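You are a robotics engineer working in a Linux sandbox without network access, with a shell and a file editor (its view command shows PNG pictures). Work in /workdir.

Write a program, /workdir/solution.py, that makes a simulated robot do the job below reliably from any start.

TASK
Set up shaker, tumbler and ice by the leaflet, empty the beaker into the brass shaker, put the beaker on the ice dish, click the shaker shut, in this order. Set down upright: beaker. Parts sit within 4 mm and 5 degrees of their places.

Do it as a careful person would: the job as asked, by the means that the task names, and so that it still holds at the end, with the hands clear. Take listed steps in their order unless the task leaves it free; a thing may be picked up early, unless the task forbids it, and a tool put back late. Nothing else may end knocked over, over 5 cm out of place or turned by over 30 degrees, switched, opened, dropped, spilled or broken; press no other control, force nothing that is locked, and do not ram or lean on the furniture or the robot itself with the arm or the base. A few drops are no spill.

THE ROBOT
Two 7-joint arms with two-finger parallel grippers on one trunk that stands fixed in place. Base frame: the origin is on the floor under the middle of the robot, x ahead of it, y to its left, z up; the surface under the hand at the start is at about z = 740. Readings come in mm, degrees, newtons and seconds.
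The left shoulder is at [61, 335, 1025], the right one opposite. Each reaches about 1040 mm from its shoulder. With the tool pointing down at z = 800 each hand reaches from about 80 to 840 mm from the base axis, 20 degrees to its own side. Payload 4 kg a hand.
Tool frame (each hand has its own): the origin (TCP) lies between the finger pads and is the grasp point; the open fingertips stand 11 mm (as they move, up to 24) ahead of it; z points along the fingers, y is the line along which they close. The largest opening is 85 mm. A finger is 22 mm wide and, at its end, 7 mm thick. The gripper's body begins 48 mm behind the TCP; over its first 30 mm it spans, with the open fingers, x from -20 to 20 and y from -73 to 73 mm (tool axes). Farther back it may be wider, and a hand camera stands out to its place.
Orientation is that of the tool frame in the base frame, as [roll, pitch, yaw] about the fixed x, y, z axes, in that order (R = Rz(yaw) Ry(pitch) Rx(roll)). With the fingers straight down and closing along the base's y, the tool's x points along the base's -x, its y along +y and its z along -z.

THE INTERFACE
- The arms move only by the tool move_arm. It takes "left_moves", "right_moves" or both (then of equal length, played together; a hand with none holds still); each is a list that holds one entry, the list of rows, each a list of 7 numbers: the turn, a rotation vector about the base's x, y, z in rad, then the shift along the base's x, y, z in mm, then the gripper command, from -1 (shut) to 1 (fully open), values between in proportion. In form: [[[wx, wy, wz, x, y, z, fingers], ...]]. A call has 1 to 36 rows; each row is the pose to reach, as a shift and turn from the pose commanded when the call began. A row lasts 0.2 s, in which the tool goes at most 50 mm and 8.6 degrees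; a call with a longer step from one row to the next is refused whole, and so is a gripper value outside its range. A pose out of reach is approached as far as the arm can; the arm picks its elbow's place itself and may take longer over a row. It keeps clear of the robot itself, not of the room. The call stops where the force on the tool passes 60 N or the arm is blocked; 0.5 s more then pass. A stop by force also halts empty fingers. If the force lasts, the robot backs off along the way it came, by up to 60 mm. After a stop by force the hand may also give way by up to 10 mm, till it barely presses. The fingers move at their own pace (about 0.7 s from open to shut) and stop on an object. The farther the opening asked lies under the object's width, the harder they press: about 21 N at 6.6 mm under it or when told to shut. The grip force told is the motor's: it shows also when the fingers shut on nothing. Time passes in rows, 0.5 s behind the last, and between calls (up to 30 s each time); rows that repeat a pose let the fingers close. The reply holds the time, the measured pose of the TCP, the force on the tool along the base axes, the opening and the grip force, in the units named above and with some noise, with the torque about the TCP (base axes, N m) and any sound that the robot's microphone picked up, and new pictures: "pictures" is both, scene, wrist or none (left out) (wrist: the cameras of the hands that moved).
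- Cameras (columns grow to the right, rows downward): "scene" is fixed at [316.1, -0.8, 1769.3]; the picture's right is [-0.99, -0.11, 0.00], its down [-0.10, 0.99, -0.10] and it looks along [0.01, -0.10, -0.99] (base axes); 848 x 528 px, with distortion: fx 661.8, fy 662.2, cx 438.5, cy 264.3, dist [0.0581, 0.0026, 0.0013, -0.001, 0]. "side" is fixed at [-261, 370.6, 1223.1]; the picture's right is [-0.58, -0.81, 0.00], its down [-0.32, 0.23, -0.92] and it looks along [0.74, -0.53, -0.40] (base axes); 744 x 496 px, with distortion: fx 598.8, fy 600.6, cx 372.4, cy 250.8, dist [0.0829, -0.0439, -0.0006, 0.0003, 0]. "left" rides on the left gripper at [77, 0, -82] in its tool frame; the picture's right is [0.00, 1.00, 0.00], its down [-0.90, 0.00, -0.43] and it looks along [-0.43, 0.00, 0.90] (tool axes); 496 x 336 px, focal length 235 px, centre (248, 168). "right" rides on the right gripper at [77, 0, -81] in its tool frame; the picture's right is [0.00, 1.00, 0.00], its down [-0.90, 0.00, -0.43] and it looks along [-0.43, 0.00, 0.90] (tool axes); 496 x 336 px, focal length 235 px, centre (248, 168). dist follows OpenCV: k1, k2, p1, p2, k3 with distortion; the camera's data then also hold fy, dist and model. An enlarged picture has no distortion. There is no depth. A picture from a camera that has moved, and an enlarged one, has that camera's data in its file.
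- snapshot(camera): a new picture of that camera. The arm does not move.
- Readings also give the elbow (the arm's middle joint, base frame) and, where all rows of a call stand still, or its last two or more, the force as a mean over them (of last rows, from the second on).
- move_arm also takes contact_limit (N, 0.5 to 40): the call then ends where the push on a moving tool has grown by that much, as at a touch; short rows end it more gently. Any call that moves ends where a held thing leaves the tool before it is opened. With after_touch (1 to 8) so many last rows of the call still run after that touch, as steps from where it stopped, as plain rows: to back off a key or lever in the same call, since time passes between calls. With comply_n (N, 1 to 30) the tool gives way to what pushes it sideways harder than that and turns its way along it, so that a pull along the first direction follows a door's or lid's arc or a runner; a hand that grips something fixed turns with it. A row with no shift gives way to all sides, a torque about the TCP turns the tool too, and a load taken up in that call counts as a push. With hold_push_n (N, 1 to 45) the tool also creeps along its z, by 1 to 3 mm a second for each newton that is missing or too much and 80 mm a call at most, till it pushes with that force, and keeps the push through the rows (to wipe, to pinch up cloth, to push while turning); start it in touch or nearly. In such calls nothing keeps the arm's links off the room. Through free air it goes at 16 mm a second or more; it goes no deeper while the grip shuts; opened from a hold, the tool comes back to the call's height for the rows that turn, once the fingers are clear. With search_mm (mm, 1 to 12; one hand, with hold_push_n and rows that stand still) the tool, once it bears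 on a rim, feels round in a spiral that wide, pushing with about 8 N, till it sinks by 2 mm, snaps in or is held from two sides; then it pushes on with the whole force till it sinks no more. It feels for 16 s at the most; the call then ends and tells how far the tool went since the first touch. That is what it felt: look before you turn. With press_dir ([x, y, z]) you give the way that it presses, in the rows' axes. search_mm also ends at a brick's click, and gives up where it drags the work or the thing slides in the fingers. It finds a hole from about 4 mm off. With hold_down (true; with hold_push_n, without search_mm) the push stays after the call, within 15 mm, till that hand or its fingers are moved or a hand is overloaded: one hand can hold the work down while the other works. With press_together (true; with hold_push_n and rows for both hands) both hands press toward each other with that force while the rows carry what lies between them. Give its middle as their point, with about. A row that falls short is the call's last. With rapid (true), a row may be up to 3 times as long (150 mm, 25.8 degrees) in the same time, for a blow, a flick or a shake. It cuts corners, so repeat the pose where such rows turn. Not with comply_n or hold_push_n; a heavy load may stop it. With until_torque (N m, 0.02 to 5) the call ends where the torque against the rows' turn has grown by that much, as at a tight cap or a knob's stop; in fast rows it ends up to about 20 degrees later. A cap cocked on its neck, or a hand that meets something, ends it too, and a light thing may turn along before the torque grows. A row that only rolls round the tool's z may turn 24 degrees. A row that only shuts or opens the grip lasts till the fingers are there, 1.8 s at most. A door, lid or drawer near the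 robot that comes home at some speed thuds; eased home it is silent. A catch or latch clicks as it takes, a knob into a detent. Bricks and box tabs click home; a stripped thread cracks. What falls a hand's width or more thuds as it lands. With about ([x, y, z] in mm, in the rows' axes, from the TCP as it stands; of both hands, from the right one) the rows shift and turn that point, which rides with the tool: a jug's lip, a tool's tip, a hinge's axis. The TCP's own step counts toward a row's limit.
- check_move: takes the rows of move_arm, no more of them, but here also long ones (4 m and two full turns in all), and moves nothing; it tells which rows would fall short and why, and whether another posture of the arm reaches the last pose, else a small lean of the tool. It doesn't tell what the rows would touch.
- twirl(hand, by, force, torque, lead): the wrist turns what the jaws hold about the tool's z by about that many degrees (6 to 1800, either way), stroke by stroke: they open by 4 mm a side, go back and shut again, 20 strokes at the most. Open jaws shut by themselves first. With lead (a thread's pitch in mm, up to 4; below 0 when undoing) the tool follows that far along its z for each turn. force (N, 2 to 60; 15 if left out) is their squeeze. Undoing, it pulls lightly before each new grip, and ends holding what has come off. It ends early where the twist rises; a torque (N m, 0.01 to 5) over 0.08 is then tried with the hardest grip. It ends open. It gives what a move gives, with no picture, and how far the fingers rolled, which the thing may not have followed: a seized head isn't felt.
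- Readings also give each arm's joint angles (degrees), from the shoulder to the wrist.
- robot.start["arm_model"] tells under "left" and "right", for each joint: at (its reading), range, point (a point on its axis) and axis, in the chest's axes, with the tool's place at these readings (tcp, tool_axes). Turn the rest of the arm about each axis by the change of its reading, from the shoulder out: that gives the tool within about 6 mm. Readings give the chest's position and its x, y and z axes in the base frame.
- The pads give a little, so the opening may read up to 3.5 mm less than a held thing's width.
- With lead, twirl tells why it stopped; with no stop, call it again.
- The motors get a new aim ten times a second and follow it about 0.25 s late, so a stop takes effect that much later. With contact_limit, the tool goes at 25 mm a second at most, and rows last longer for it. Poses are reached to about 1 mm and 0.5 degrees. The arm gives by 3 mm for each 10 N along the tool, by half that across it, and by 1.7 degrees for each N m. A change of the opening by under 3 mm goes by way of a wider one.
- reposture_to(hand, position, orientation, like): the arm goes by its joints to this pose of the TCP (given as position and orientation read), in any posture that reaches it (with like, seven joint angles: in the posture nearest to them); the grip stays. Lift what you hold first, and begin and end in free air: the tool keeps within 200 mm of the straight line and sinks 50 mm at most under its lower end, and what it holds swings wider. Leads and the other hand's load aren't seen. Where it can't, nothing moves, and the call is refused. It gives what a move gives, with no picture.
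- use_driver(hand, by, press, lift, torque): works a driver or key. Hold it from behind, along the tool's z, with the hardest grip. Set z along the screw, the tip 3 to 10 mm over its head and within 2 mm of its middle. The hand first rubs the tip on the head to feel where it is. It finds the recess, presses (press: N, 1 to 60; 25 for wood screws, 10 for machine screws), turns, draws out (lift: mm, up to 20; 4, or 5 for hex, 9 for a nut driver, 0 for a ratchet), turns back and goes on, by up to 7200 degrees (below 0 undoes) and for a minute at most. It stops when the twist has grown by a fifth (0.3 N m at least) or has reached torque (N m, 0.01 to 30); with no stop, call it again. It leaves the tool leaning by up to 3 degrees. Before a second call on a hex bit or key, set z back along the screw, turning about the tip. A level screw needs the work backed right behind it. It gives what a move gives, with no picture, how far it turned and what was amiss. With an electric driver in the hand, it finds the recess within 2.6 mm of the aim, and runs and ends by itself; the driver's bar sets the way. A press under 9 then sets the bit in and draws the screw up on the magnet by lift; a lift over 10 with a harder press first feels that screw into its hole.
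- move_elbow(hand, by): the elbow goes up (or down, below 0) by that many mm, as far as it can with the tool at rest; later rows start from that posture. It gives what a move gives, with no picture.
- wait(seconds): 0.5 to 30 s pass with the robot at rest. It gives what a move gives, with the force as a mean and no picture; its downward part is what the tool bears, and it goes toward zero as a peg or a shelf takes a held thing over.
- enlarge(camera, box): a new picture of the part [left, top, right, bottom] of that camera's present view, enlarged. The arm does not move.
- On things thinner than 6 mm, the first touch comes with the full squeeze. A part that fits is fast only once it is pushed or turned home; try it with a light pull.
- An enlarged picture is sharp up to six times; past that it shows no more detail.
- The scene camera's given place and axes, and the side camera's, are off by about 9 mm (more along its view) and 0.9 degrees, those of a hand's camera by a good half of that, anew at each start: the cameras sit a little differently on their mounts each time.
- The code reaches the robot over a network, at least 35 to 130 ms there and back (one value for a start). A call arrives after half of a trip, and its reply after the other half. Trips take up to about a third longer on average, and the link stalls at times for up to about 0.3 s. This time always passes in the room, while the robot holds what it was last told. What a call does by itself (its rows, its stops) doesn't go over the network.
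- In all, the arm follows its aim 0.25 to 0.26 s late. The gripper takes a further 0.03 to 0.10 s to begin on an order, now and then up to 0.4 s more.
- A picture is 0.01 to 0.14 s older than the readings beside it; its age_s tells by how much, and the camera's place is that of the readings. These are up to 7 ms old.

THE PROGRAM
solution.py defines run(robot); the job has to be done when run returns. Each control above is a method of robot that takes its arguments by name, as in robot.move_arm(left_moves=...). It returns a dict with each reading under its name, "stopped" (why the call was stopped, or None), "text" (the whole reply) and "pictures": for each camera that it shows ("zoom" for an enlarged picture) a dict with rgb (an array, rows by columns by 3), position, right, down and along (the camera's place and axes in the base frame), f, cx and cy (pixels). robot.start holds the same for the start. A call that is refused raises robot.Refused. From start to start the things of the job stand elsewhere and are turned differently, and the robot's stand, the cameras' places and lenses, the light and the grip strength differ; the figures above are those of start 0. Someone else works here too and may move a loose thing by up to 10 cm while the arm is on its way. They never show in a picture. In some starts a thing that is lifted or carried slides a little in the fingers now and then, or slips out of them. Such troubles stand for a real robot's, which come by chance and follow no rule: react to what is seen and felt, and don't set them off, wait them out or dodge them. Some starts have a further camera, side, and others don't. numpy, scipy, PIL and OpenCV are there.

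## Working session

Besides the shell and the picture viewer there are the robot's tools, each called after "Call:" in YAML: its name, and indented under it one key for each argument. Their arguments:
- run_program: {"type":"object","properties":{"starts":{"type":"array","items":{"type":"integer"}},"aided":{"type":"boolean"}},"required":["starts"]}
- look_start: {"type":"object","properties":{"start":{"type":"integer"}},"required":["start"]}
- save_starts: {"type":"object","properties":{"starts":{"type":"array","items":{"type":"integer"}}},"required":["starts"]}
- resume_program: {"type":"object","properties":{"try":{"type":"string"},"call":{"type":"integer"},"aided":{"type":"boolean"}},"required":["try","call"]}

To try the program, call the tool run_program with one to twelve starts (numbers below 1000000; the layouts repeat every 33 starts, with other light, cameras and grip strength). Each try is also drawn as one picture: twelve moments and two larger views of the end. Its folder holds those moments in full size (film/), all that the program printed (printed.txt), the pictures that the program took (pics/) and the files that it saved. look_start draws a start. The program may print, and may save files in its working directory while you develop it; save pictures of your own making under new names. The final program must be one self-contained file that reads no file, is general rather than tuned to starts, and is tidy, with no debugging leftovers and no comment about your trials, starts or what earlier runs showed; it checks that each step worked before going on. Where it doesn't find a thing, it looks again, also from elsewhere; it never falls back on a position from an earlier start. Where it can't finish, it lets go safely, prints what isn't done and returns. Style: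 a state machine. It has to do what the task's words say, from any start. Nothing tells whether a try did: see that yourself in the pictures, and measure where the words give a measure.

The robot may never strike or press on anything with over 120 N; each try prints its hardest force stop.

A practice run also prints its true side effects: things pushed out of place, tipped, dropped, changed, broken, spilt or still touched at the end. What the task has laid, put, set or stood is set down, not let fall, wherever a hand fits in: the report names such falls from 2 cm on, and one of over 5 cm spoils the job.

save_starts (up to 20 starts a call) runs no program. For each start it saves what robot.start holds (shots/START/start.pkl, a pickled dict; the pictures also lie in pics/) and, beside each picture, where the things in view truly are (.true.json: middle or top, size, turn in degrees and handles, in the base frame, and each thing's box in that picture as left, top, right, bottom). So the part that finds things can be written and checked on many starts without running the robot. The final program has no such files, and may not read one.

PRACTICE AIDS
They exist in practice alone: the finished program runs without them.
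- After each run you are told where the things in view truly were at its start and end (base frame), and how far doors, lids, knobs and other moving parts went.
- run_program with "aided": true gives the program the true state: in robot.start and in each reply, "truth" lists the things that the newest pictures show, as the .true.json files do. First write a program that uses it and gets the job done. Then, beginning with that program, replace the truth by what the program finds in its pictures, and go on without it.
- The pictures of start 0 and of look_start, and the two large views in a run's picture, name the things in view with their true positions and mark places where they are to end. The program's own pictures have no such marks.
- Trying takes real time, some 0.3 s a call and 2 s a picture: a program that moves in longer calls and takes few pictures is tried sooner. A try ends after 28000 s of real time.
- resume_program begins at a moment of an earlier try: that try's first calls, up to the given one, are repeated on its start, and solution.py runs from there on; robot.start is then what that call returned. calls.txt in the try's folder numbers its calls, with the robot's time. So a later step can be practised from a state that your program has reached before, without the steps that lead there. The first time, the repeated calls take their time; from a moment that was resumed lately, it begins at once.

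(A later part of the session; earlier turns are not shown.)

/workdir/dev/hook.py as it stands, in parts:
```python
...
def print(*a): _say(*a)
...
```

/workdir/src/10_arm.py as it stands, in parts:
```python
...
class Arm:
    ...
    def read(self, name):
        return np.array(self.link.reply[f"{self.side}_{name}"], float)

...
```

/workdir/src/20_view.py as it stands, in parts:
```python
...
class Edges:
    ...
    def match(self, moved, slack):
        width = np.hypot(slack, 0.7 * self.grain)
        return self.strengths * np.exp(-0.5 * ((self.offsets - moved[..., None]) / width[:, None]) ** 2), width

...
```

View /workdir/runs/075_start440/film.png

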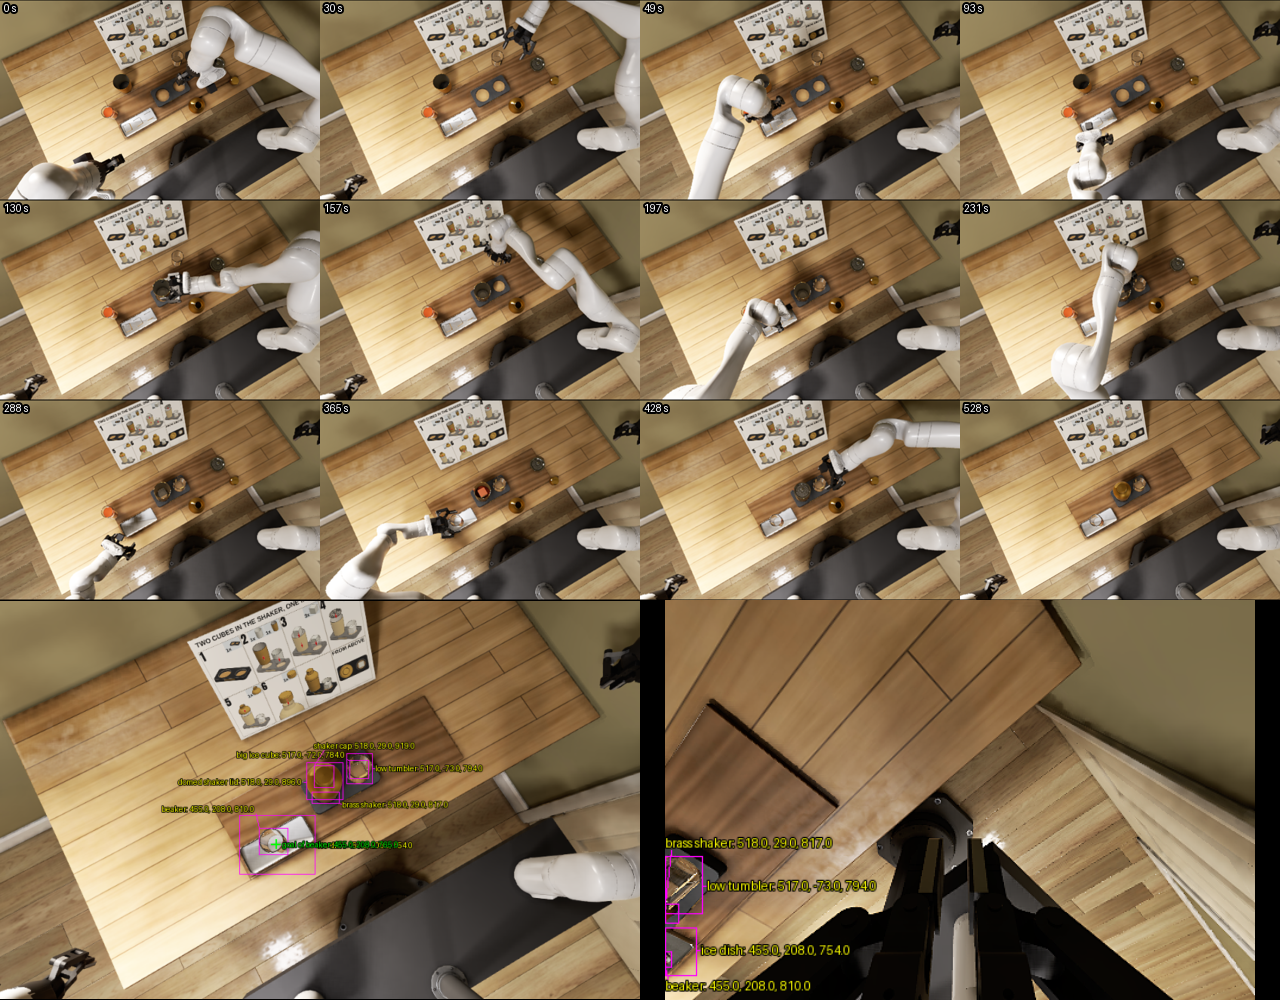

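Call:
run_program:
  starts: [441,442,443,444,445,446]

```text
start 441: the program ran to its end; ended at 633 s after 491 calls; force stops 0; side effects: cobbler lid on the floor; picture: runs/076_start441/film.png
truly, at the start (base frame, mm): brass shaker middle [519.0, 39.0, 809.0], turned -140.0 degrees; low tumbler middle [560.0, -319.0, 776.0], turned -94.0 degrees; big ice cube middle [353.0, 120.0, 776.0], turned -3.0 degrees; big ice cube middle [353.0, 58.0, 776.0], turned 4.0 degrees; big ice cube middle [358.0, -3.0, 777.0], turned -1.0 degrees; beaker middle [427.0, 212.0, 796.0], turned 75.0 degrees; ice dish middle [325.0, 89.0, 754.0], turned -90.0 degrees; strainer insert middle [365.0, -538.0, 754.0], turned 92.0 degrees; domed shaker lid middle [277.0, -437.0, 775.0], turned -175.0 degrees; shaker cap middle [433.0, -455.0, 762.0], turned -19.0 degrees; slate stand middle [418.0, -170.0, 760.0], turned -90.0 degrees; shaker board middle [418.0, -170.0, 745.0], turned -90.0 degrees
truly, at the end (base frame, mm): brass shaker middle [417.0, -123.0, 817.0], turned -154.0 degrees; low tumbler middle [419.0, -224.0, 794.0], turned -94.0 degrees; big ice cube middle [419.0, -225.0, 784.0], turned -2.0 degrees; big ice cube middle [415.0, -122.0, 780.0], turned 0.0 degrees; big ice cube middle [415.0, -123.0, 817.0], turned -1.0 degrees; beaker middle [325.0, 88.0, 810.0], turned 59.0 degrees; ice dish middle [325.0, 89.0, 754.0], turned -90.0 degrees; strainer insert middle [417.0, -124.0, 882.0], turned 114.0 degrees; domed shaker lid middle [-516.0, -434.0, 31.0], turned -78.0 degrees; shaker cap middle [433.0, -455.0, 762.0], turned -19.0 degrees
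Done: the shaker in the large well
Done: the tumbler in the small well
Done: the first cube in the shaker
Done: the second cube in the shaker
Done: the third cube in the tumbler
Trouble: the dish does not lie firmly
Done: the ice dish lying level
Done: the beaker emptied into the shaker and stood on the dish
Done: the strainer in the shaker
Trouble: the lid slipped out of the fingers
Not found: lid
Not done: the lid clicked on; the cap clicked on

start 442: the program ran to its end; ended at 531 s after 356 calls; force stops 0; side effects: none; picture: runs/076_start442/film.png
truly, at the start (base frame, mm): brass shaker middle [557.0, 178.0, 804.0], turned -102.0 degrees; low tumbler middle [522.0, -145.0, 786.0], turned 171.0 degrees; big ice cube middle [355.0, 270.0, 772.0], turned -3.0 degrees; big ice cube middle [355.0, 208.0, 772.0], turned 4.0 degrees; big ice cube middle [355.0, 146.0, 772.0], turned -1.0 degrees; beaker middle [439.0, 308.0, 806.0], turned -84.0 degrees; ice dish middle [355.0, 208.0, 754.0], turned -90.0 degrees; strainer insert middle [514.0, -257.0, 763.0], turned 162.0 degrees; domed shaker lid middle [366.0, -200.0, 779.0], turned -90.0 degrees; shaker cap middle [331.0, -20.0, 762.0], turned 176.0 degrees; slate stand middle [418.0, -20.0, 760.0], turned -90.0 degrees; shaker board middle [418.0, -20.0, 745.0], turned -90.0 degrees
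truly, at the end (base frame, mm): brass shaker middle [417.0, 28.0, 817.0], turned -137.0 degrees; low tumbler middle [418.0, -74.0, 794.0], turned 154.0 degrees; big ice cube middle [418.0, -75.0, 784.0], turned 90.0 degrees; big ice cube middle [418.0, 27.0, 780.0], turned -1.0 degrees; big ice cube middle [416.0, 28.0, 817.0], turned 0.0 degrees; beaker middle [355.0, 206.0, 810.0], turned -118.0 degrees; ice dish middle [355.0, 208.0, 754.0], turned -90.0 degrees; strainer insert middle [417.0, 28.0, 882.0], turned 161.0 degrees; domed shaker lid middle [417.0, 28.0, 896.0], turned -89.0 degrees; shaker cap middle [417.0, 28.0, 919.0], turned 176.0 degrees
Done: the shaker in the large well
Done: the tumbler in the small well
Done: the first cube in the shaker
Done: the second cube in the shaker
Done: the third cube in the tumbler
Done: the ice dish lying level
Done: the beaker emptied into the shaker and stood on the dish
Done: the strainer in the shaker
Done: the lid clicked on
Done: the cap clicked on
The job is done.

start 443: the program ran to its end; ended at 507 s after 353 calls; force stops 0; side effects: none; picture: runs/076_start443/film.png
truly, at the start (base frame, mm): brass shaker middle [601.0, 79.0, 804.0], turned -105.0 degrees; low tumbler middle [624.0, -134.0, 776.0], turned -147.0 degrees; big ice cube middle [404.0, 273.0, 768.0], turned 0.0 degrees; big ice cube middle [406.0, 224.0, 772.0], turned 6.0 degrees; big ice cube middle [405.0, 146.0, 768.0], turned -1.0 degrees; beaker middle [614.0, 257.0, 796.0], turned 45.0 degrees; ice dish middle [431.0, 214.0, 754.0], turned -173.0 degrees; strainer insert middle [523.0, -387.0, 754.0], turned 140.0 degrees; domed shaker lid middle [379.0, -307.0, 779.0], turned 41.0 degrees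; shaker cap middle [546.0, -261.0, 762.0], turned 131.0 degrees; slate stand middle [468.0, -20.0, 760.0], turned -90.0 degrees
truly, at the end (base frame, mm): brass shaker middle [469.0, 29.0, 817.0], turned 177.0 degrees; low tumbler middle [469.0, -75.0, 794.0], turned -162.0 degrees; big ice cube middle [470.0, 29.0, 817.0], turned 0.0 degrees; big ice cube middle [469.0, 29.0, 780.0], turned 0.0 degrees; big ice cube middle [469.0, -74.0, 784.0], turned 0.0 degrees; beaker middle [432.0, 216.0, 810.0], turned 22.0 degrees; ice dish middle [431.0, 214.0, 754.0], turned -173.0 degrees; strainer insert middle [469.0, 29.0, 882.0], turned 131.0 degrees; domed shaker lid middle [469.0, 29.0, 896.0], turned 41.0 degrees; shaker cap middle [469.0, 29.0, 919.0], turned 131.0 degrees
Done: the shaker in the large well
Done: the tumbler in the small well
Done: the first cube in the shaker
Done: the second cube in the shaker
Done: the third cube in the tumbler
Done: the ice dish lying level
Done: the beaker emptied into the shaker and stood on the dish
Done: the strainer in the shaker
Done: the lid clicked on
Done: the cap clicked on
The job is done.

start 444: the program ran to its end; ended at 528 s after 358 calls; force stops 0; side effects: none; picture: runs/076_start444/film.png
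truly, at the start (base frame, mm): brass shaker middle [592.0, 140.0, 809.0], turned -89.0 degrees; low tumbler middle [655.0, -142.0, 776.0], turned 178.0 degrees; big ice cube middle [455.0, 220.0, 772.0], turned -3.0 degrees; big ice cube middle [455.0, 158.0, 772.0], turned 4.0 degrees; big ice cube middle [455.0, 96.0, 772.0], turned -1.0 degrees; beaker middle [568.0, 320.0, 796.0], turned 114.0 degrees; ice dish middle [455.0, 158.0, 754.0], turned -90.0 degrees; strainer insert middle [415.0, -384.0, 763.0], turned -40.0 degrees; domed shaker lid middle [654.0, -15.0, 775.0], turned 54.0 degrees; shaker cap middle [674.0, -254.0, 752.0], turned 110.0 degrees; slate stand middle [518.0, -70.0, 760.0], turned -90.0 degrees; shaker board middle [518.0, -70.0, 745.0], turned -90.0 degrees
truly, at the end (base frame, mm): brass shaker middle [520.0, -21.0, 817.0], turned -29.0 degrees; low tumbler middle [518.0, -122.0, 794.0], turned 177.0 degrees; big ice cube middle [519.0, -20.0, 817.0], turned 2.0 degrees; big ice cube middle [519.0, -122.0, 784.0], turned 0.0 degrees; big ice cube middle [520.0, -24.0, 780.0], turned -1.0 degrees; beaker middle [455.0, 156.0, 810.0], turned 102.0 degrees; ice dish middle [455.0, 158.0, 754.0], turned -90.0 degrees; strainer insert middle [520.0, -21.0, 882.0], turned -43.0 degrees; domed shaker lid middle [520.0, -21.0, 896.0], turned 55.0 degrees; shaker cap middle [520.0, -21.0, 919.0], turned 110.0 degrees
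Done: the shaker in the large well
Done: the tumbler in the small well
Done: the first cube in the shaker
Done: the second cube in the shaker
Done: the third cube in the tumbler
Done: the ice dish lying level
Done: the beaker emptied into the shaker and stood on the dish
Done: the strainer in the shaker
Done: the lid clicked on
Done: the cap clicked on
The job is done.

start 445: the program ran to its end; ended at 477 s after 347 calls; force stops 0; side effects: none; picture: runs/076_start445/film.png
truly, at the start (base frame, mm): brass shaker middle [684.0, -87.0, 777.0], turned -98.0 degrees; low tumbler middle [656.0, -154.0, 781.0], turned 171.0 degrees; big ice cube middle [455.0, 170.0, 768.0], turned -3.0 degrees; big ice cube middle [455.0, 108.0, 768.0], turned 4.0 degrees; big ice cube middle [455.0, 46.0, 768.0], turned -1.0 degrees; beaker middle [607.0, 174.0, 806.0], turned -176.0 degrees; ice dish middle [522.0, 77.0, 754.0], turned -88.0 degrees; strainer insert middle [483.0, -493.0, 753.0], turned 28.0 degrees; domed shaker lid middle [389.0, -141.0, 776.0], turned -84.0 degrees; shaker cap middle [657.0, -350.0, 752.0], turned 23.0 degrees; slate stand middle [518.0, -120.0, 760.0], turned -90.0 degrees
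truly, at the end (base frame, mm): brass shaker middle [519.0, -71.0, 817.0], turned -72.0 degrees; low tumbler middle [517.0, -174.0, 794.0], turned 156.0 degrees; big ice cube middle [516.0, -175.0, 784.0], turned 3.0 degrees; big ice cube middle [521.0, -70.0, 817.0], turned 0.0 degrees; big ice cube middle [520.0, -71.0, 780.0], turned -1.0 degrees; beaker middle [525.0, 75.0, 810.0], turned -174.0 degrees; ice dish middle [522.0, 77.0, 754.0], turned -88.0 degrees; strainer insert middle [519.0, -71.0, 882.0], turned 28.0 degrees; domed shaker lid middle [519.0, -71.0, 896.0], turned -88.0 degrees; shaker cap middle [519.0, -71.0, 919.0], turned 23.0 degrees
Done: the tumbler in the small well
Done: the shaker in the large well
Done: the first cube in the shaker
Done: the second cube in the shaker
Done: the third cube in the tumbler
Done: the ice dish lying level
Done: the beaker emptied into the shaker and stood on the dish
Done: the strainer in the shaker
Done: the lid clicked on
Done: the cap clicked on
The job is done.

start 446: the program ran to its end; ended at 616 s after 416 calls; force stops 0; side effects: none; picture: runs/076_start446/film.png
truly, at the start (base frame, mm): brass shaker middle [548.0, 72.0, 809.0], turned -78.0 degrees; low tumbler middle [589.0, -284.0, 783.0], turned 107.0 degrees; big ice cube middle [404.0, 172.0, 776.0], turned -3.0 degrees; big ice cube middle [408.0, 82.0, 768.0], turned 2.0 degrees; big ice cube middle [405.0, 45.0, 768.0], turned 0.0 degrees; beaker middle [568.0, 251.0, 796.0], turned -96.0 degrees; ice dish middle [425.0, 214.0, 754.0], turned -82.0 degrees; strainer insert middle [585.0, -169.0, 761.0], turned 82.0 degrees; domed shaker lid middle [515.0, -487.0, 774.0], turned -172.0 degrees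; shaker cap middle [319.0, -419.0, 752.0], turned -5.0 degrees; slate stand middle [468.0, -120.0, 760.0], turned -90.0 degrees; shaker board middle [468.0, -120.0, 745.0], turned -90.0 degrees
truly, at the end (base frame, mm): brass shaker middle [469.0, -70.0, 817.0], turned -76.0 degrees; low tumbler middle [467.0, -173.0, 794.0], turned 89.0 degrees; big ice cube middle [470.0, -69.0, 780.0], turned -2.0 degrees; big ice cube middle [467.0, -173.0, 784.0], turned 0.0 degrees; big ice cube middle [470.0, -71.0, 817.0], turned -1.0 degrees; beaker middle [426.0, 191.0, 810.0], turned -104.0 degrees; ice dish middle [426.0, 192.0, 754.0], turned -83.0 degrees; strainer insert middle [469.0, -70.0, 882.0], turned 82.0 degrees; domed shaker lid middle [469.0, -70.0, 896.0], turned -166.0 degrees; shaker cap middle [469.0, -70.0, 919.0], turned -5.0 degrees
Done: the shaker in the large well
Done: the tumbler in the small well
Done: the first cube in the shaker
Done: the second cube in the shaker
Done: the third cube in the tumbler
Trouble: the dish does not lie firmly
Done: the ice dish lying level
Done: the beaker emptied into the shaker and stood on the dish
Done: the strainer in the shaker
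Done: the lid clicked on
Done: the cap clicked on
The job is done.
```

View /workdir/runs/076_start441/film.png

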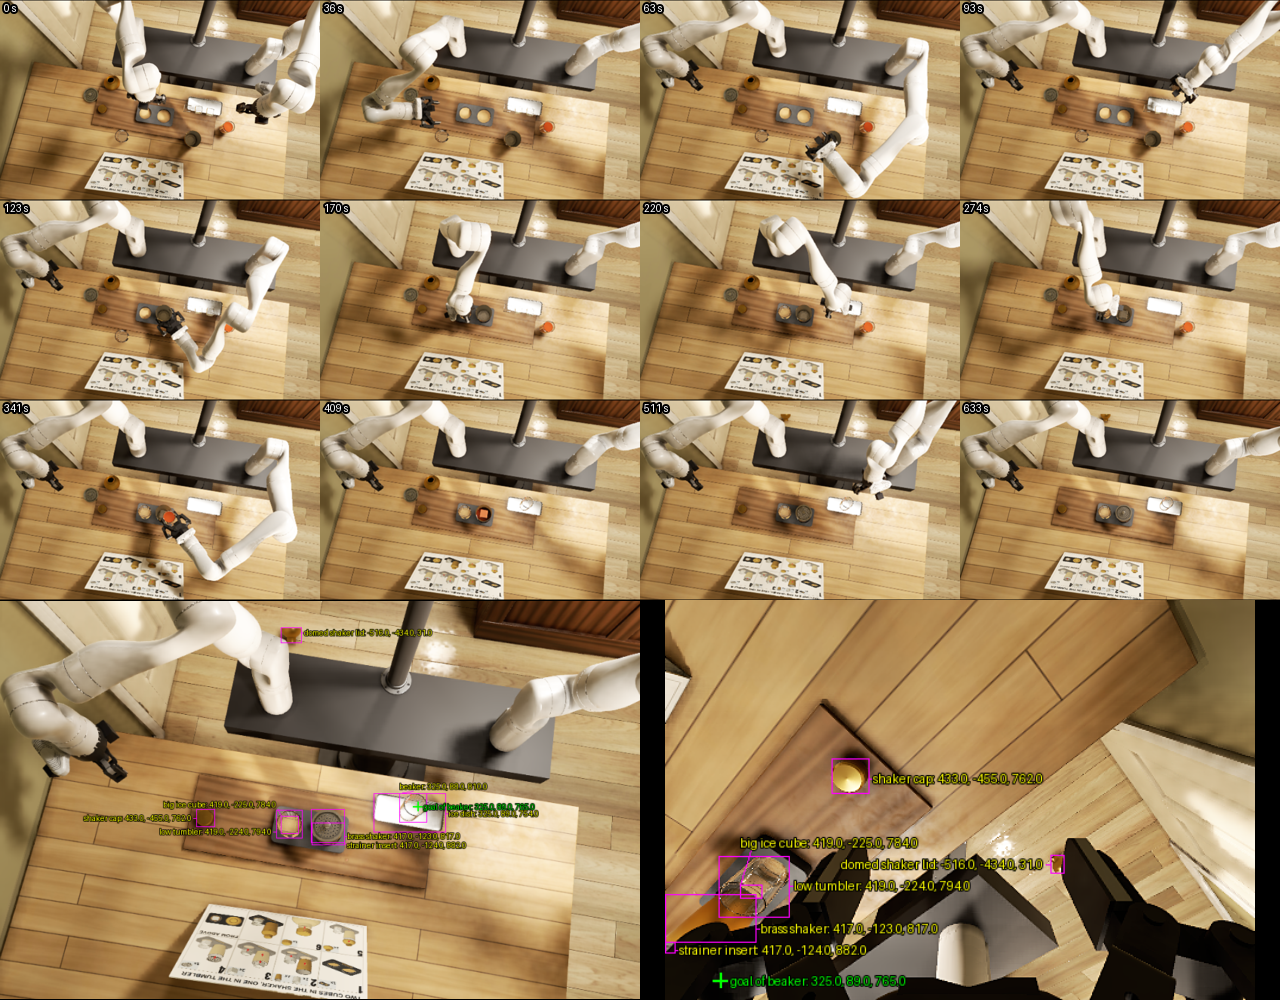

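```bash
cd /workdir
awk '$1>=290 && $1<=365' runs/076_start441/calls.txt | awk '{printf "%s %s %s | ", $1,$2,$4}'; echo; ls runs/076_start441/pics | grep png | awk -F_ '{printf "%s ",$1}' | tail -c 900; echo; cat dev/m1.py
```

```text
290 403.2 move_arm | 291 403.2 enlarge | 292 404.3 check_move | 293 409.1 move_arm | 294 409.2 check_move | 295 411.4 move_arm | 296 411.5 enlarge | 297 412.6 move_arm | 298 415.5 move_arm | 299 416.7 move_arm | 300 418.2 move_arm | 301 418.3 enlarge | 302 418.7 check_move | 303 422.7 move_arm | 304 422.7 enlarge | 305 423.0 enlarge | 306 424.8 move_arm | 307 426.0 move_arm | 308 428.9 move_arm | 309 430.1 move_arm | 310 432.0 move_arm | 311 432.2 check_move | 312 434.4 move_arm | 313 434.4 enlarge | 314 434.6 check_move | 315 437.9 move_arm | 316 437.9 enlarge | 317 438.7 check_move | 318 441.9 move_arm | 319 441.9 enlarge | 320 442.7 move_arm | 321 445.6 move_arm | 322 447.3 move_arm | 323 448.8 move_arm | 324 448.9 enlarge | 325 449.3 check_move | 326 451.3 move_arm | 327 453.0 move_arm | 328 459.4 reposture_to | 329 459.5 check_move | 330 461.3 move_arm | 331 461.4 enlarge | 332 461.4 enlarge | 333 461.5 enlarge | 334 461.6 enlarge | 335 461.7 check_move | 336 463.3 move_arm | 337 466.9 reposture_to | 338 467.1 check_move | 339 467.2 check_move | 340 468.1 move_arm | 341 477.7 reposture_to | 342 477.8 check_move | 343 479.6 move_arm | 344 479.7 enlarge | 345 479.7 enlarge | 346 479.8 enlarge | 347 479.8 enlarge | 348 482.1 check_move | 349 485.1 move_arm | 350 485.1 enlarge | 351 485.2 enlarge | 352 485.2 enlarge | 353 485.3 enlarge | 354 487.4 move_arm | 355 496.2 reposture_to | 356 496.3 check_move | 357 497.9 move_arm | 358 497.9 enlarge | 359 498.0 enlarge | 360 498.0 enlarge | 361 498.1 enlarge | 362 498.3 check_move | 363 501.6 move_arm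 | 364 501.6 enlarge | 365 501.7 enlarge | 
000 000 000 000 013 014 015 016 019 020 021 023 026 027 028 029 033 034 035 036 039 040 041 042 046 047 048 049 055 056 057 058 061 062 063 064 068 069 070 071 074 075 076 077 081 082 083 084 088 089 090 091 095 099 102 106 108 114 118 119 131 134 140 146 149 150 159 165 168 174 177 178 188 189 192 198 201 202 212 213 226 227 230 235 238 239 249 250 256 257 258 259 262 263 264 265 268 269 270 271 275 281 284 286 291 296 303 304 307 308 319 324 330 335 338 339 348 351 354 359 367 368 369 370 380 381 382 383 387 388 389 390 395 396 397 398 401 402 403 404 407 408 409 410 416 417 418 419 424 425 426 427 430 431 432 433 436 437 438 439 443 444 445 446 449 450 451 452 455 456 457 458 463 464 465 466 469 470 471 472 475 476 477 478 482 483 484 485 488 489 490 491 494 495 496 497 500 501 502 503 508 509 510 511 514 515 516 517 520 521 522 523 526 527 528 529 
import cv2,sys,numpy as np
run=sys.argv[1]; n=int(sys.argv[2]); ims=[]
for c in sys.argv[3:]:
    im=cv2.imread(f'runs/{run}/pics/{int(c):03d}_zoom.png')
    if im is None: print('no',c); continue
    s=600/max(im.shape[:2]); im=cv2.resize(im,None,fx=s,fy=s,interpolation=cv2.INTER_AREA); cv2.putText(im,c,(5,20),0,.7,(0,255,0),2); ims.append(im)
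H=max(i.shape[0] for i in ims);W=max(i.shape[1] for i in ims)
ims=[cv2.copyMakeBorder(i,0,H-i.shape[0],0,W-i.shape[1],0) for i in ims]
while len(ims)%n: ims.append(ims[0]*0)
cv2.imwrite('v/a.png',np.vstack([np.hstack(ims[i:i+n]) for i in range(0,len(ims),n)]))
```

```bash
cd /workdir && python3 dev/m1.py 076_start441 2 330 335 && for r in 068_start423 068_start425 075_start436 075_start440 067_start420; do echo $r; grep -n "Trouble" runs/$r/printed.txt | cut -c1-80; done; grep -l "left the tool\|slipped" runs/*/log.txt | wc -l; grep -h -B3 "Trouble: .*\(left the tool\|slipped\)" runs/*/log.txt | grep -v "^--" | cut -c1-170 | grep "left the\|Trouble" | head -60
```

```text
068_start423
9:Trouble: stopped in row 1 (right hand): the held thing left the tool; the comm
068_start425
9:Trouble: the lid slipped out of the fingers
075_start436
9:Trouble: the fingers do not hold the lid as they should
10:Trouble: the lid slipped out of the fingers
075_start440
7:Trouble: the beaker slipped out of the fingers
067_start420
2:Trouble: the tumbler slipped out of the fingers
7:Trouble: the dish does not lie firmly
16
   #560 stopped in row 1 (right hand): the held thing left the tool; the commanded pose is now the [] [ 390.  -345.5  808.8] [-0.2 -0.2  1. ] 0.2
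Trouble: the cap slipped out of the fingers
Trouble: the lid slipped out of the fingers
Trouble: the lid does not sit in the fingers as it should
   #349 stopped in row 1 (right hand): the held thing left the tool; the commanded pose is now the [] [ 548.2 -157.3  834.7] [-0.5  0.7  0.4] 0.0
Trouble: the lid slipped out of the fingers
   #280 stopped in row 12 (right hand): the held thing left the tool; the commanded pose is now th ['heard: thud'] [ 430.8 -295.1  952.6] [-0.6 -0.3 -0.1] 0.0
Trouble: the strainer slipped out of the fingers
   #337 stopped in row 4 (right hand): the held thing left the tool; the commanded pose is now the [] [621.2  28.2 962.2] [-0.1  0.5 -0.8] 32.0
Trouble: stopped in row 4 (right hand): the held thing left the tool; the commanded pose is now the measured one
   #413 stopped in row 1 (right hand): the held thing left the tool; the commanded pose is now the [] [ 515.6 -488.5  831.6] [-0.3  0.6  0. ] 0.0
Trouble: the lid slipped out of the fingers
   #272 stopped in row 7 (right hand): the held thing left the tool; the commanded pose is now the [] [ 409.4 -302.1  950.8] [-0.2  1.3 -0.3] 0.1
Trouble: the strainer slipped out of the fingers
   #351 stopped in row 9 (right hand): the held thing left the tool; the commanded pose is now the [] [ 561.5 -252.1 1001.4] [-0.6  1.   1.3] 0.0
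Trouble: the cap slipped out of the fingers
   #343 stopped in row 8 (right hand): the held thing left the tool; the commanded pose is now the [] [ 514.7 -462.2  996.8] [0.  3.6 1.5] 0.0
Trouble: the lid slipped out of the fingers
Trouble: the lid slipped out of the fingers
   #368 stopped in row 9 (right hand): the held thing left the tool; the commanded pose is now the [] [ 396.7 -234.7 1000.3] [-0.1 -0.3  0. ] 0.0
Trouble: the lid slipped out of the fingers
```

View /workdir/v/a.png

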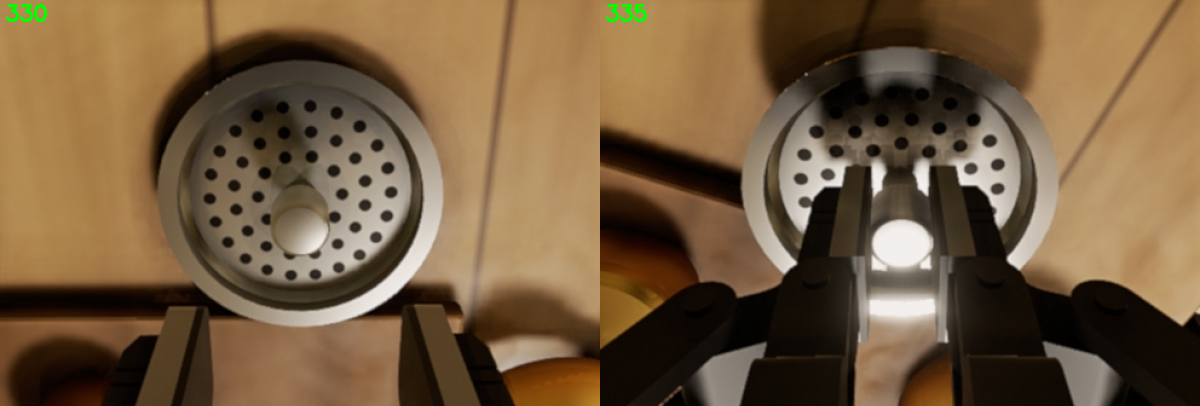

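```bash
cd /workdir && python3 dev/m1.py 076_start441 2 354 359; python3 - <<'EOF'
import glob,re
for f in sorted(glob.glob('runs/*/log.txt')):
    L=open(f).read().splitlines()
    for i,l in enumerate(L):
        if re.match(r'Trouble: the \w+ slipped',l):
            held=[x for x in L[max(0,i-6):i] if ' held ' in x and 'prior' in x or 'left the' in x or 'choose' in x]
            print(f[5:17],l[13:22],'|',' | '.join(re.sub(r'stopped in |\(right hand\): the held thing left the tool; the commanded pose is now th|\s+',' ',h)[:105] for h in held[-2:]))
EOF
```

```text
018_start41/ cap slipp | [776s #551] choose cap right grip [ 0. 0. 32.] head 30 lean 0 |  #560  row 1  e [] [ 390. -345.5 808.8] [-0.2 -0.2 1. ] 0.2
027_start69/ lid slipp | [447s #290] choose lid right grip [ 0. 0. 62.] head 15 lean 7
027_start71/ lid slipp |  #349  row 1  e [] [ 548.2 -157.3 834.7] [-0.5 0.7 0.4] 0.0 |  #350 held 0.00 w0.0 prior err[-8.6 -3.8 26.8] t9/8 fit err[-8.6 -3.8 26.8] t9/8
027_start95/ strainer  |  #278 held 0.66 w15.6 prior err[-0.7 -0.2 2.4] t10/11 fit err[-1.1 0.5 -0.3] t10/11 |  #280  row 12   ['heard: thud'] [ 430.8 -295.1 952.6] [-0.6 -0.3 -0.1] 0.0
032_start149 lid slipp | [574s #406] choose lid right grip [ 0. 0. 62.] head -0 lean 7 |  #413  row 1  e [] [ 515.6 -488.5 831.6] [-0.3 0.6 0. ] 0.0
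033_start158 strainer  |  #270 held 0.69 w15.3 prior err[-2. -0.2 0. ] t15/14 fit err[-2.3 0.7 0.5] t15/14 |  #272  row 7  e [] [ 409.4 -302.1 950.8] [-0.2 1.3 -0.3] 0.1
033_start159 cap slipp |  #349 held 0.77 w46.5 prior err[-0.2 0.7 -0.5] t0/0 fit err[ 1. -0.5 -0.8] t0/0 |  #351  row 9  e [] [ 561.5 -252.1 1001.4] [-0.6 1. 1.3] 0.0
047_start314 lid slipp |  #341 held 0.62 w40.0 prior err[-0.4 0.6 -0.5] t7/7 fit err[ 0.1 -0.3 1.5] t7/7 |  #343  row 8  e [] [ 514.7 -462.2 996.8] [0. 3.6 1.5] 0.0
048_start314 lid slipp | 
062_start377 lid slipp |  #366 held 0.64 w40.1 prior err[ 0.1 -0.3 0.1] t0/0 fit err[ 0.3 -0.4 0.4] t1/0 |  #368  row 9  e [] [ 396.7 -234.7 1000.3] [-0.1 -0.3 0. ] 0.0
```

View /workdir/v/a.png

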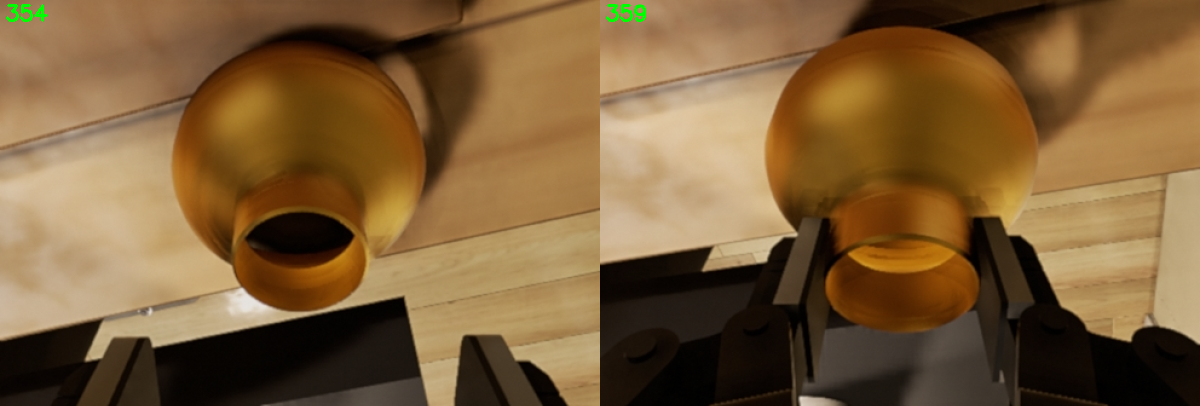

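Call:
run_program:
  starts: [447,448,449,450,451]

```text
start 447: the program ran to its end; ended at 532 s after 360 calls; force stops 0; side effects: none; picture: runs/077_start447/film.png
truly, at the start (base frame, mm): brass shaker middle [561.0, 45.0, 803.0], turned 39.0 degrees; low tumbler middle [570.0, -235.0, 776.0], turned 22.0 degrees; big ice cube middle [355.0, 220.0, 772.0], turned -3.0 degrees; big ice cube middle [355.0, 158.0, 772.0], turned 4.0 degrees; big ice cube middle [355.0, 96.0, 772.0], turned -1.0 degrees; beaker middle [484.0, 236.0, 806.0], turned -179.0 degrees; ice dish middle [355.0, 158.0, 754.0], turned -90.0 degrees; strainer insert middle [478.0, -363.0, 763.0], turned 25.0 degrees; domed shaker lid middle [442.0, -235.0, 779.0], turned 89.0 degrees; shaker cap middle [269.0, -215.0, 752.0], turned -175.0 degrees; slate stand middle [418.0, -70.0, 760.0], turned -90.0 degrees; shaker board middle [418.0, -70.0, 745.0], turned -90.0 degrees
truly, at the end (base frame, mm): brass shaker middle [418.0, -21.0, 817.0], turned 9.0 degrees; low tumbler middle [417.0, -123.0, 794.0], turned -24.0 degrees; big ice cube middle [416.0, -123.0, 784.0], turned -1.0 degrees; big ice cube middle [419.0, -21.0, 817.0], turned 0.0 degrees; big ice cube middle [418.0, -20.0, 780.0], turned 0.0 degrees; beaker middle [354.0, 157.0, 810.0], turned 166.0 degrees; ice dish middle [355.0, 158.0, 754.0], turned -90.0 degrees; strainer insert middle [417.0, -22.0, 882.0], turned 25.0 degrees; domed shaker lid middle [418.0, -21.0, 896.0], turned 97.0 degrees; shaker cap middle [418.0, -21.0, 919.0], turned -175.0 degrees
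Done: the shaker in the large well
Done: the tumbler in the small well
Done: the first cube in the shaker
Done: the second cube in the shaker
Done: the third cube in the tumbler
Done: the ice dish lying level
Done: the beaker emptied into the shaker and stood on the dish
Done: the strainer in the shaker
Done: the lid clicked on
Done: the cap clicked on
The job is done.

start 448: the program ran to its end; ended at 567 s after 356 calls; force stops 0; side effects: none; picture: runs/077_start448/film.png
truly, at the start (base frame, mm): brass shaker middle [603.0, 116.0, 804.0], turned 177.0 degrees; low tumbler middle [588.0, -127.0, 783.0], turned -19.0 degrees; big ice cube middle [405.0, 220.0, 772.0], turned -3.0 degrees; big ice cube middle [405.0, 158.0, 772.0], turned 4.0 degrees; big ice cube middle [405.0, 96.0, 772.0], turned -1.0 degrees; beaker middle [529.0, 255.0, 806.0], turned 26.0 degrees; ice dish middle [405.0, 158.0, 754.0], turned -90.0 degrees; strainer insert middle [561.0, -360.0, 763.0], turned 151.0 degrees; domed shaker lid middle [324.0, -220.0, 774.0], turned -128.0 degrees; shaker cap middle [391.0, -430.0, 752.0], turned -4.0 degrees; slate stand middle [468.0, -70.0, 760.0], turned -90.0 degrees; shaker board middle [468.0, -70.0, 745.0], turned -90.0 degrees
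truly, at the end (base frame, mm): brass shaker middle [469.0, -21.0, 817.0], turned -180.0 degrees; low tumbler middle [467.0, -123.0, 794.0], turned -37.0 degrees; big ice cube middle [467.0, -124.0, 784.0], turned 0.0 degrees; big ice cube middle [470.0, -21.0, 817.0], turned 0.0 degrees; big ice cube middle [470.0, -20.0, 780.0], turned 0.0 degrees; beaker middle [405.0, 156.0, 810.0], turned 11.0 degrees; ice dish middle [405.0, 158.0, 754.0], turned -90.0 degrees; strainer insert middle [469.0, -20.0, 882.0], turned 151.0 degrees; domed shaker lid middle [469.0, -21.0, 896.0], turned -128.0 degrees; shaker cap middle [469.0, -21.0, 919.0], turned -4.0 degrees
Done: the shaker in the large well
Done: the tumbler in the small well
Done: the first cube in the shaker
Done: the second cube in the shaker
Done: the third cube in the tumbler
Done: the ice dish lying level
Done: the beaker emptied into the shaker and stood on the dish
Done: the strainer in the shaker
Done: the lid clicked on
Done: the cap clicked on
The job is done.

start 449: the program ran to its end; ended at 511 s after 359 calls; force stops 0; side effects: none; picture: runs/077_start449/film.png
truly, at the start (base frame, mm): brass shaker middle [565.0, 25.0, 809.0], turned -13.0 degrees; low tumbler middle [647.0, -269.0, 781.0], turned 103.0 degrees; big ice cube middle [455.0, 120.0, 772.0], turned -3.0 degrees; big ice cube middle [455.0, 58.0, 772.0], turned 4.0 degrees; big ice cube middle [455.0, -4.0, 772.0], turned -1.0 degrees; beaker middle [542.0, 202.0, 796.0], turned -5.0 degrees; ice dish middle [455.0, 58.0, 754.0], turned -90.0 degrees; strainer insert middle [556.0, -541.0, 753.0], turned 59.0 degrees; domed shaker lid middle [466.0, -350.0, 779.0], turned -90.0 degrees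; shaker cap middle [398.0, -444.0, 758.0], turned 58.0 degrees; slate stand middle [518.0, -170.0, 760.0], turned -90.0 degrees; shaker board middle [518.0, -170.0, 745.0], turned -90.0 degrees
truly, at the end (base frame, mm): brass shaker middle [519.0, -120.0, 817.0], turned -10.0 degrees; low tumbler middle [519.0, -223.0, 794.0], turned 71.0 degrees; big ice cube middle [519.0, -223.0, 784.0], turned 0.0 degrees; big ice cube middle [518.0, -119.0, 817.0], turned 2.0 degrees; big ice cube middle [518.0, -118.0, 780.0], turned 2.0 degrees; beaker middle [456.0, 57.0, 810.0], turned -20.0 degrees; ice dish middle [455.0, 58.0, 754.0], turned -90.0 degrees; strainer insert middle [519.0, -120.0, 882.0], turned 59.0 degrees; domed shaker lid middle [519.0, -120.0, 896.0], turned -88.0 degrees; shaker cap middle [519.0, -120.0, 919.0], turned 30.0 degrees
Done: the shaker in the large well
Done: the tumbler in the small well
Done: the first cube in the shaker
Done: the second cube in the shaker
Done: the third cube in the tumbler
Done: the ice dish lying level
Done: the beaker emptied into the shaker and stood on the dish
Done: the strainer in the shaker
Done: the lid clicked on
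Done: the cap clicked on
The job is done.

start 450: the program ran to its end; ended at 544 s after 354 calls; force stops 0; side effects: none; picture: runs/077_start450/film.png
truly, at the start (base frame, mm): brass shaker middle [608.0, 27.0, 804.0], turned -164.0 degrees; low tumbler middle [593.0, -162.0, 782.0], turned -23.0 degrees; big ice cube middle [405.0, 220.0, 772.0], turned -3.0 degrees; big ice cube middle [405.0, 158.0, 772.0], turned 4.0 degrees; big ice cube middle [405.0, 96.0, 772.0], turned -1.0 degrees; beaker middle [492.0, 226.0, 806.0], turned -11.0 degrees; ice dish middle [405.0, 158.0, 754.0], turned -90.0 degrees; strainer insert middle [554.0, -416.0, 760.0], turned 174.0 degrees; domed shaker lid middle [333.0, -199.0, 775.0], turned 138.0 degrees; shaker cap middle [354.0, -75.0, 759.0], turned -165.0 degrees; slate stand middle [468.0, -70.0, 760.0], turned -90.0 degrees; shaker board middle [468.0, -70.0, 745.0], turned -90.0 degrees
truly, at the end (base frame, mm): brass shaker middle [469.0, -21.0, 817.0], turned -179.0 degrees; low tumbler middle [467.0, -123.0, 794.0], turned -57.0 degrees; big ice cube middle [467.0, -124.0, 784.0], turned 90.0 degrees; big ice cube middle [469.0, -22.0, 817.0], turned 1.0 degrees; big ice cube middle [469.0, -21.0, 780.0], turned 0.0 degrees; beaker middle [405.0, 158.0, 810.0], turned -11.0 degrees; ice dish middle [405.0, 158.0, 754.0], turned -90.0 degrees; strainer insert middle [468.0, -21.0, 882.0], turned 174.0 degrees; domed shaker lid middle [469.0, -21.0, 896.0], turned 139.0 degrees; shaker cap middle [469.0, -21.0, 919.0], turned 134.0 degrees
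Done: the shaker in the large well
Done: the tumbler in the small well
Done: the first cube in the shaker
Done: the second cube in the shaker
Done: the third cube in the tumbler
Done: the ice dish lying level
Done: the beaker emptied into the shaker and stood on the dish
Done: the strainer in the shaker
Done: the lid clicked on
Done: the cap clicked on
The job is done.

start 451: the program ran to its end; ended at 587 s after 374 calls; force stops 0; side effects: none; picture: runs/077_start451/film.png
truly, at the start (base frame, mm): brass shaker middle [592.0, 204.0, 802.0], turned -139.0 degrees; low tumbler middle [540.0, -73.0, 783.0], turned -115.0 degrees; big ice cube middle [355.0, 320.0, 772.0], turned -3.0 degrees; big ice cube middle [355.0, 258.0, 772.0], turned 4.0 degrees; big ice cube middle [355.0, 196.0, 772.0], turned -1.0 degrees; beaker middle [470.0, 405.0, 796.0], turned 136.0 degrees; ice dish middle [355.0, 258.0, 754.0], turned -90.0 degrees; strainer insert middle [282.0, -168.0, 759.0], turned 122.0 degrees; domed shaker lid middle [356.0, -337.0, 774.0], turned -153.0 degrees; shaker cap middle [285.0, -53.0, 752.0], turned 41.0 degrees
truly, at the end (base frame, mm): brass shaker middle [418.0, 77.0, 817.0], turned 73.0 degrees; low tumbler middle [418.0, -23.0, 794.0], turned -164.0 degrees; big ice cube middle [418.0, 77.0, 780.0], turned 0.0 degrees; big ice cube middle [418.0, 77.0, 817.0], turned 0.0 degrees; big ice cube middle [419.0, -22.0, 784.0], turned -90.0 degrees; beaker middle [355.0, 257.0, 810.0], turned 119.0 degrees; ice dish middle [355.0, 258.0, 754.0], turned -90.0 degrees; domed shaker lid middle [418.0, 77.0, 896.0], turned -144.0 degrees; shaker cap middle [418.0, 77.0, 919.0], turned -19.0 degrees
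Done: the shaker in the large well
Done: the tumbler in the small well
Done: the first cube in the shaker
Done: the second cube in the shaker
Done: the third cube in the tumbler
Done: the ice dish lying level
Done: the beaker emptied into the shaker and stood on the dish
Done: the strainer in the shaker
Done: the lid clicked on
Done: the cap clicked on
The job is done.
```

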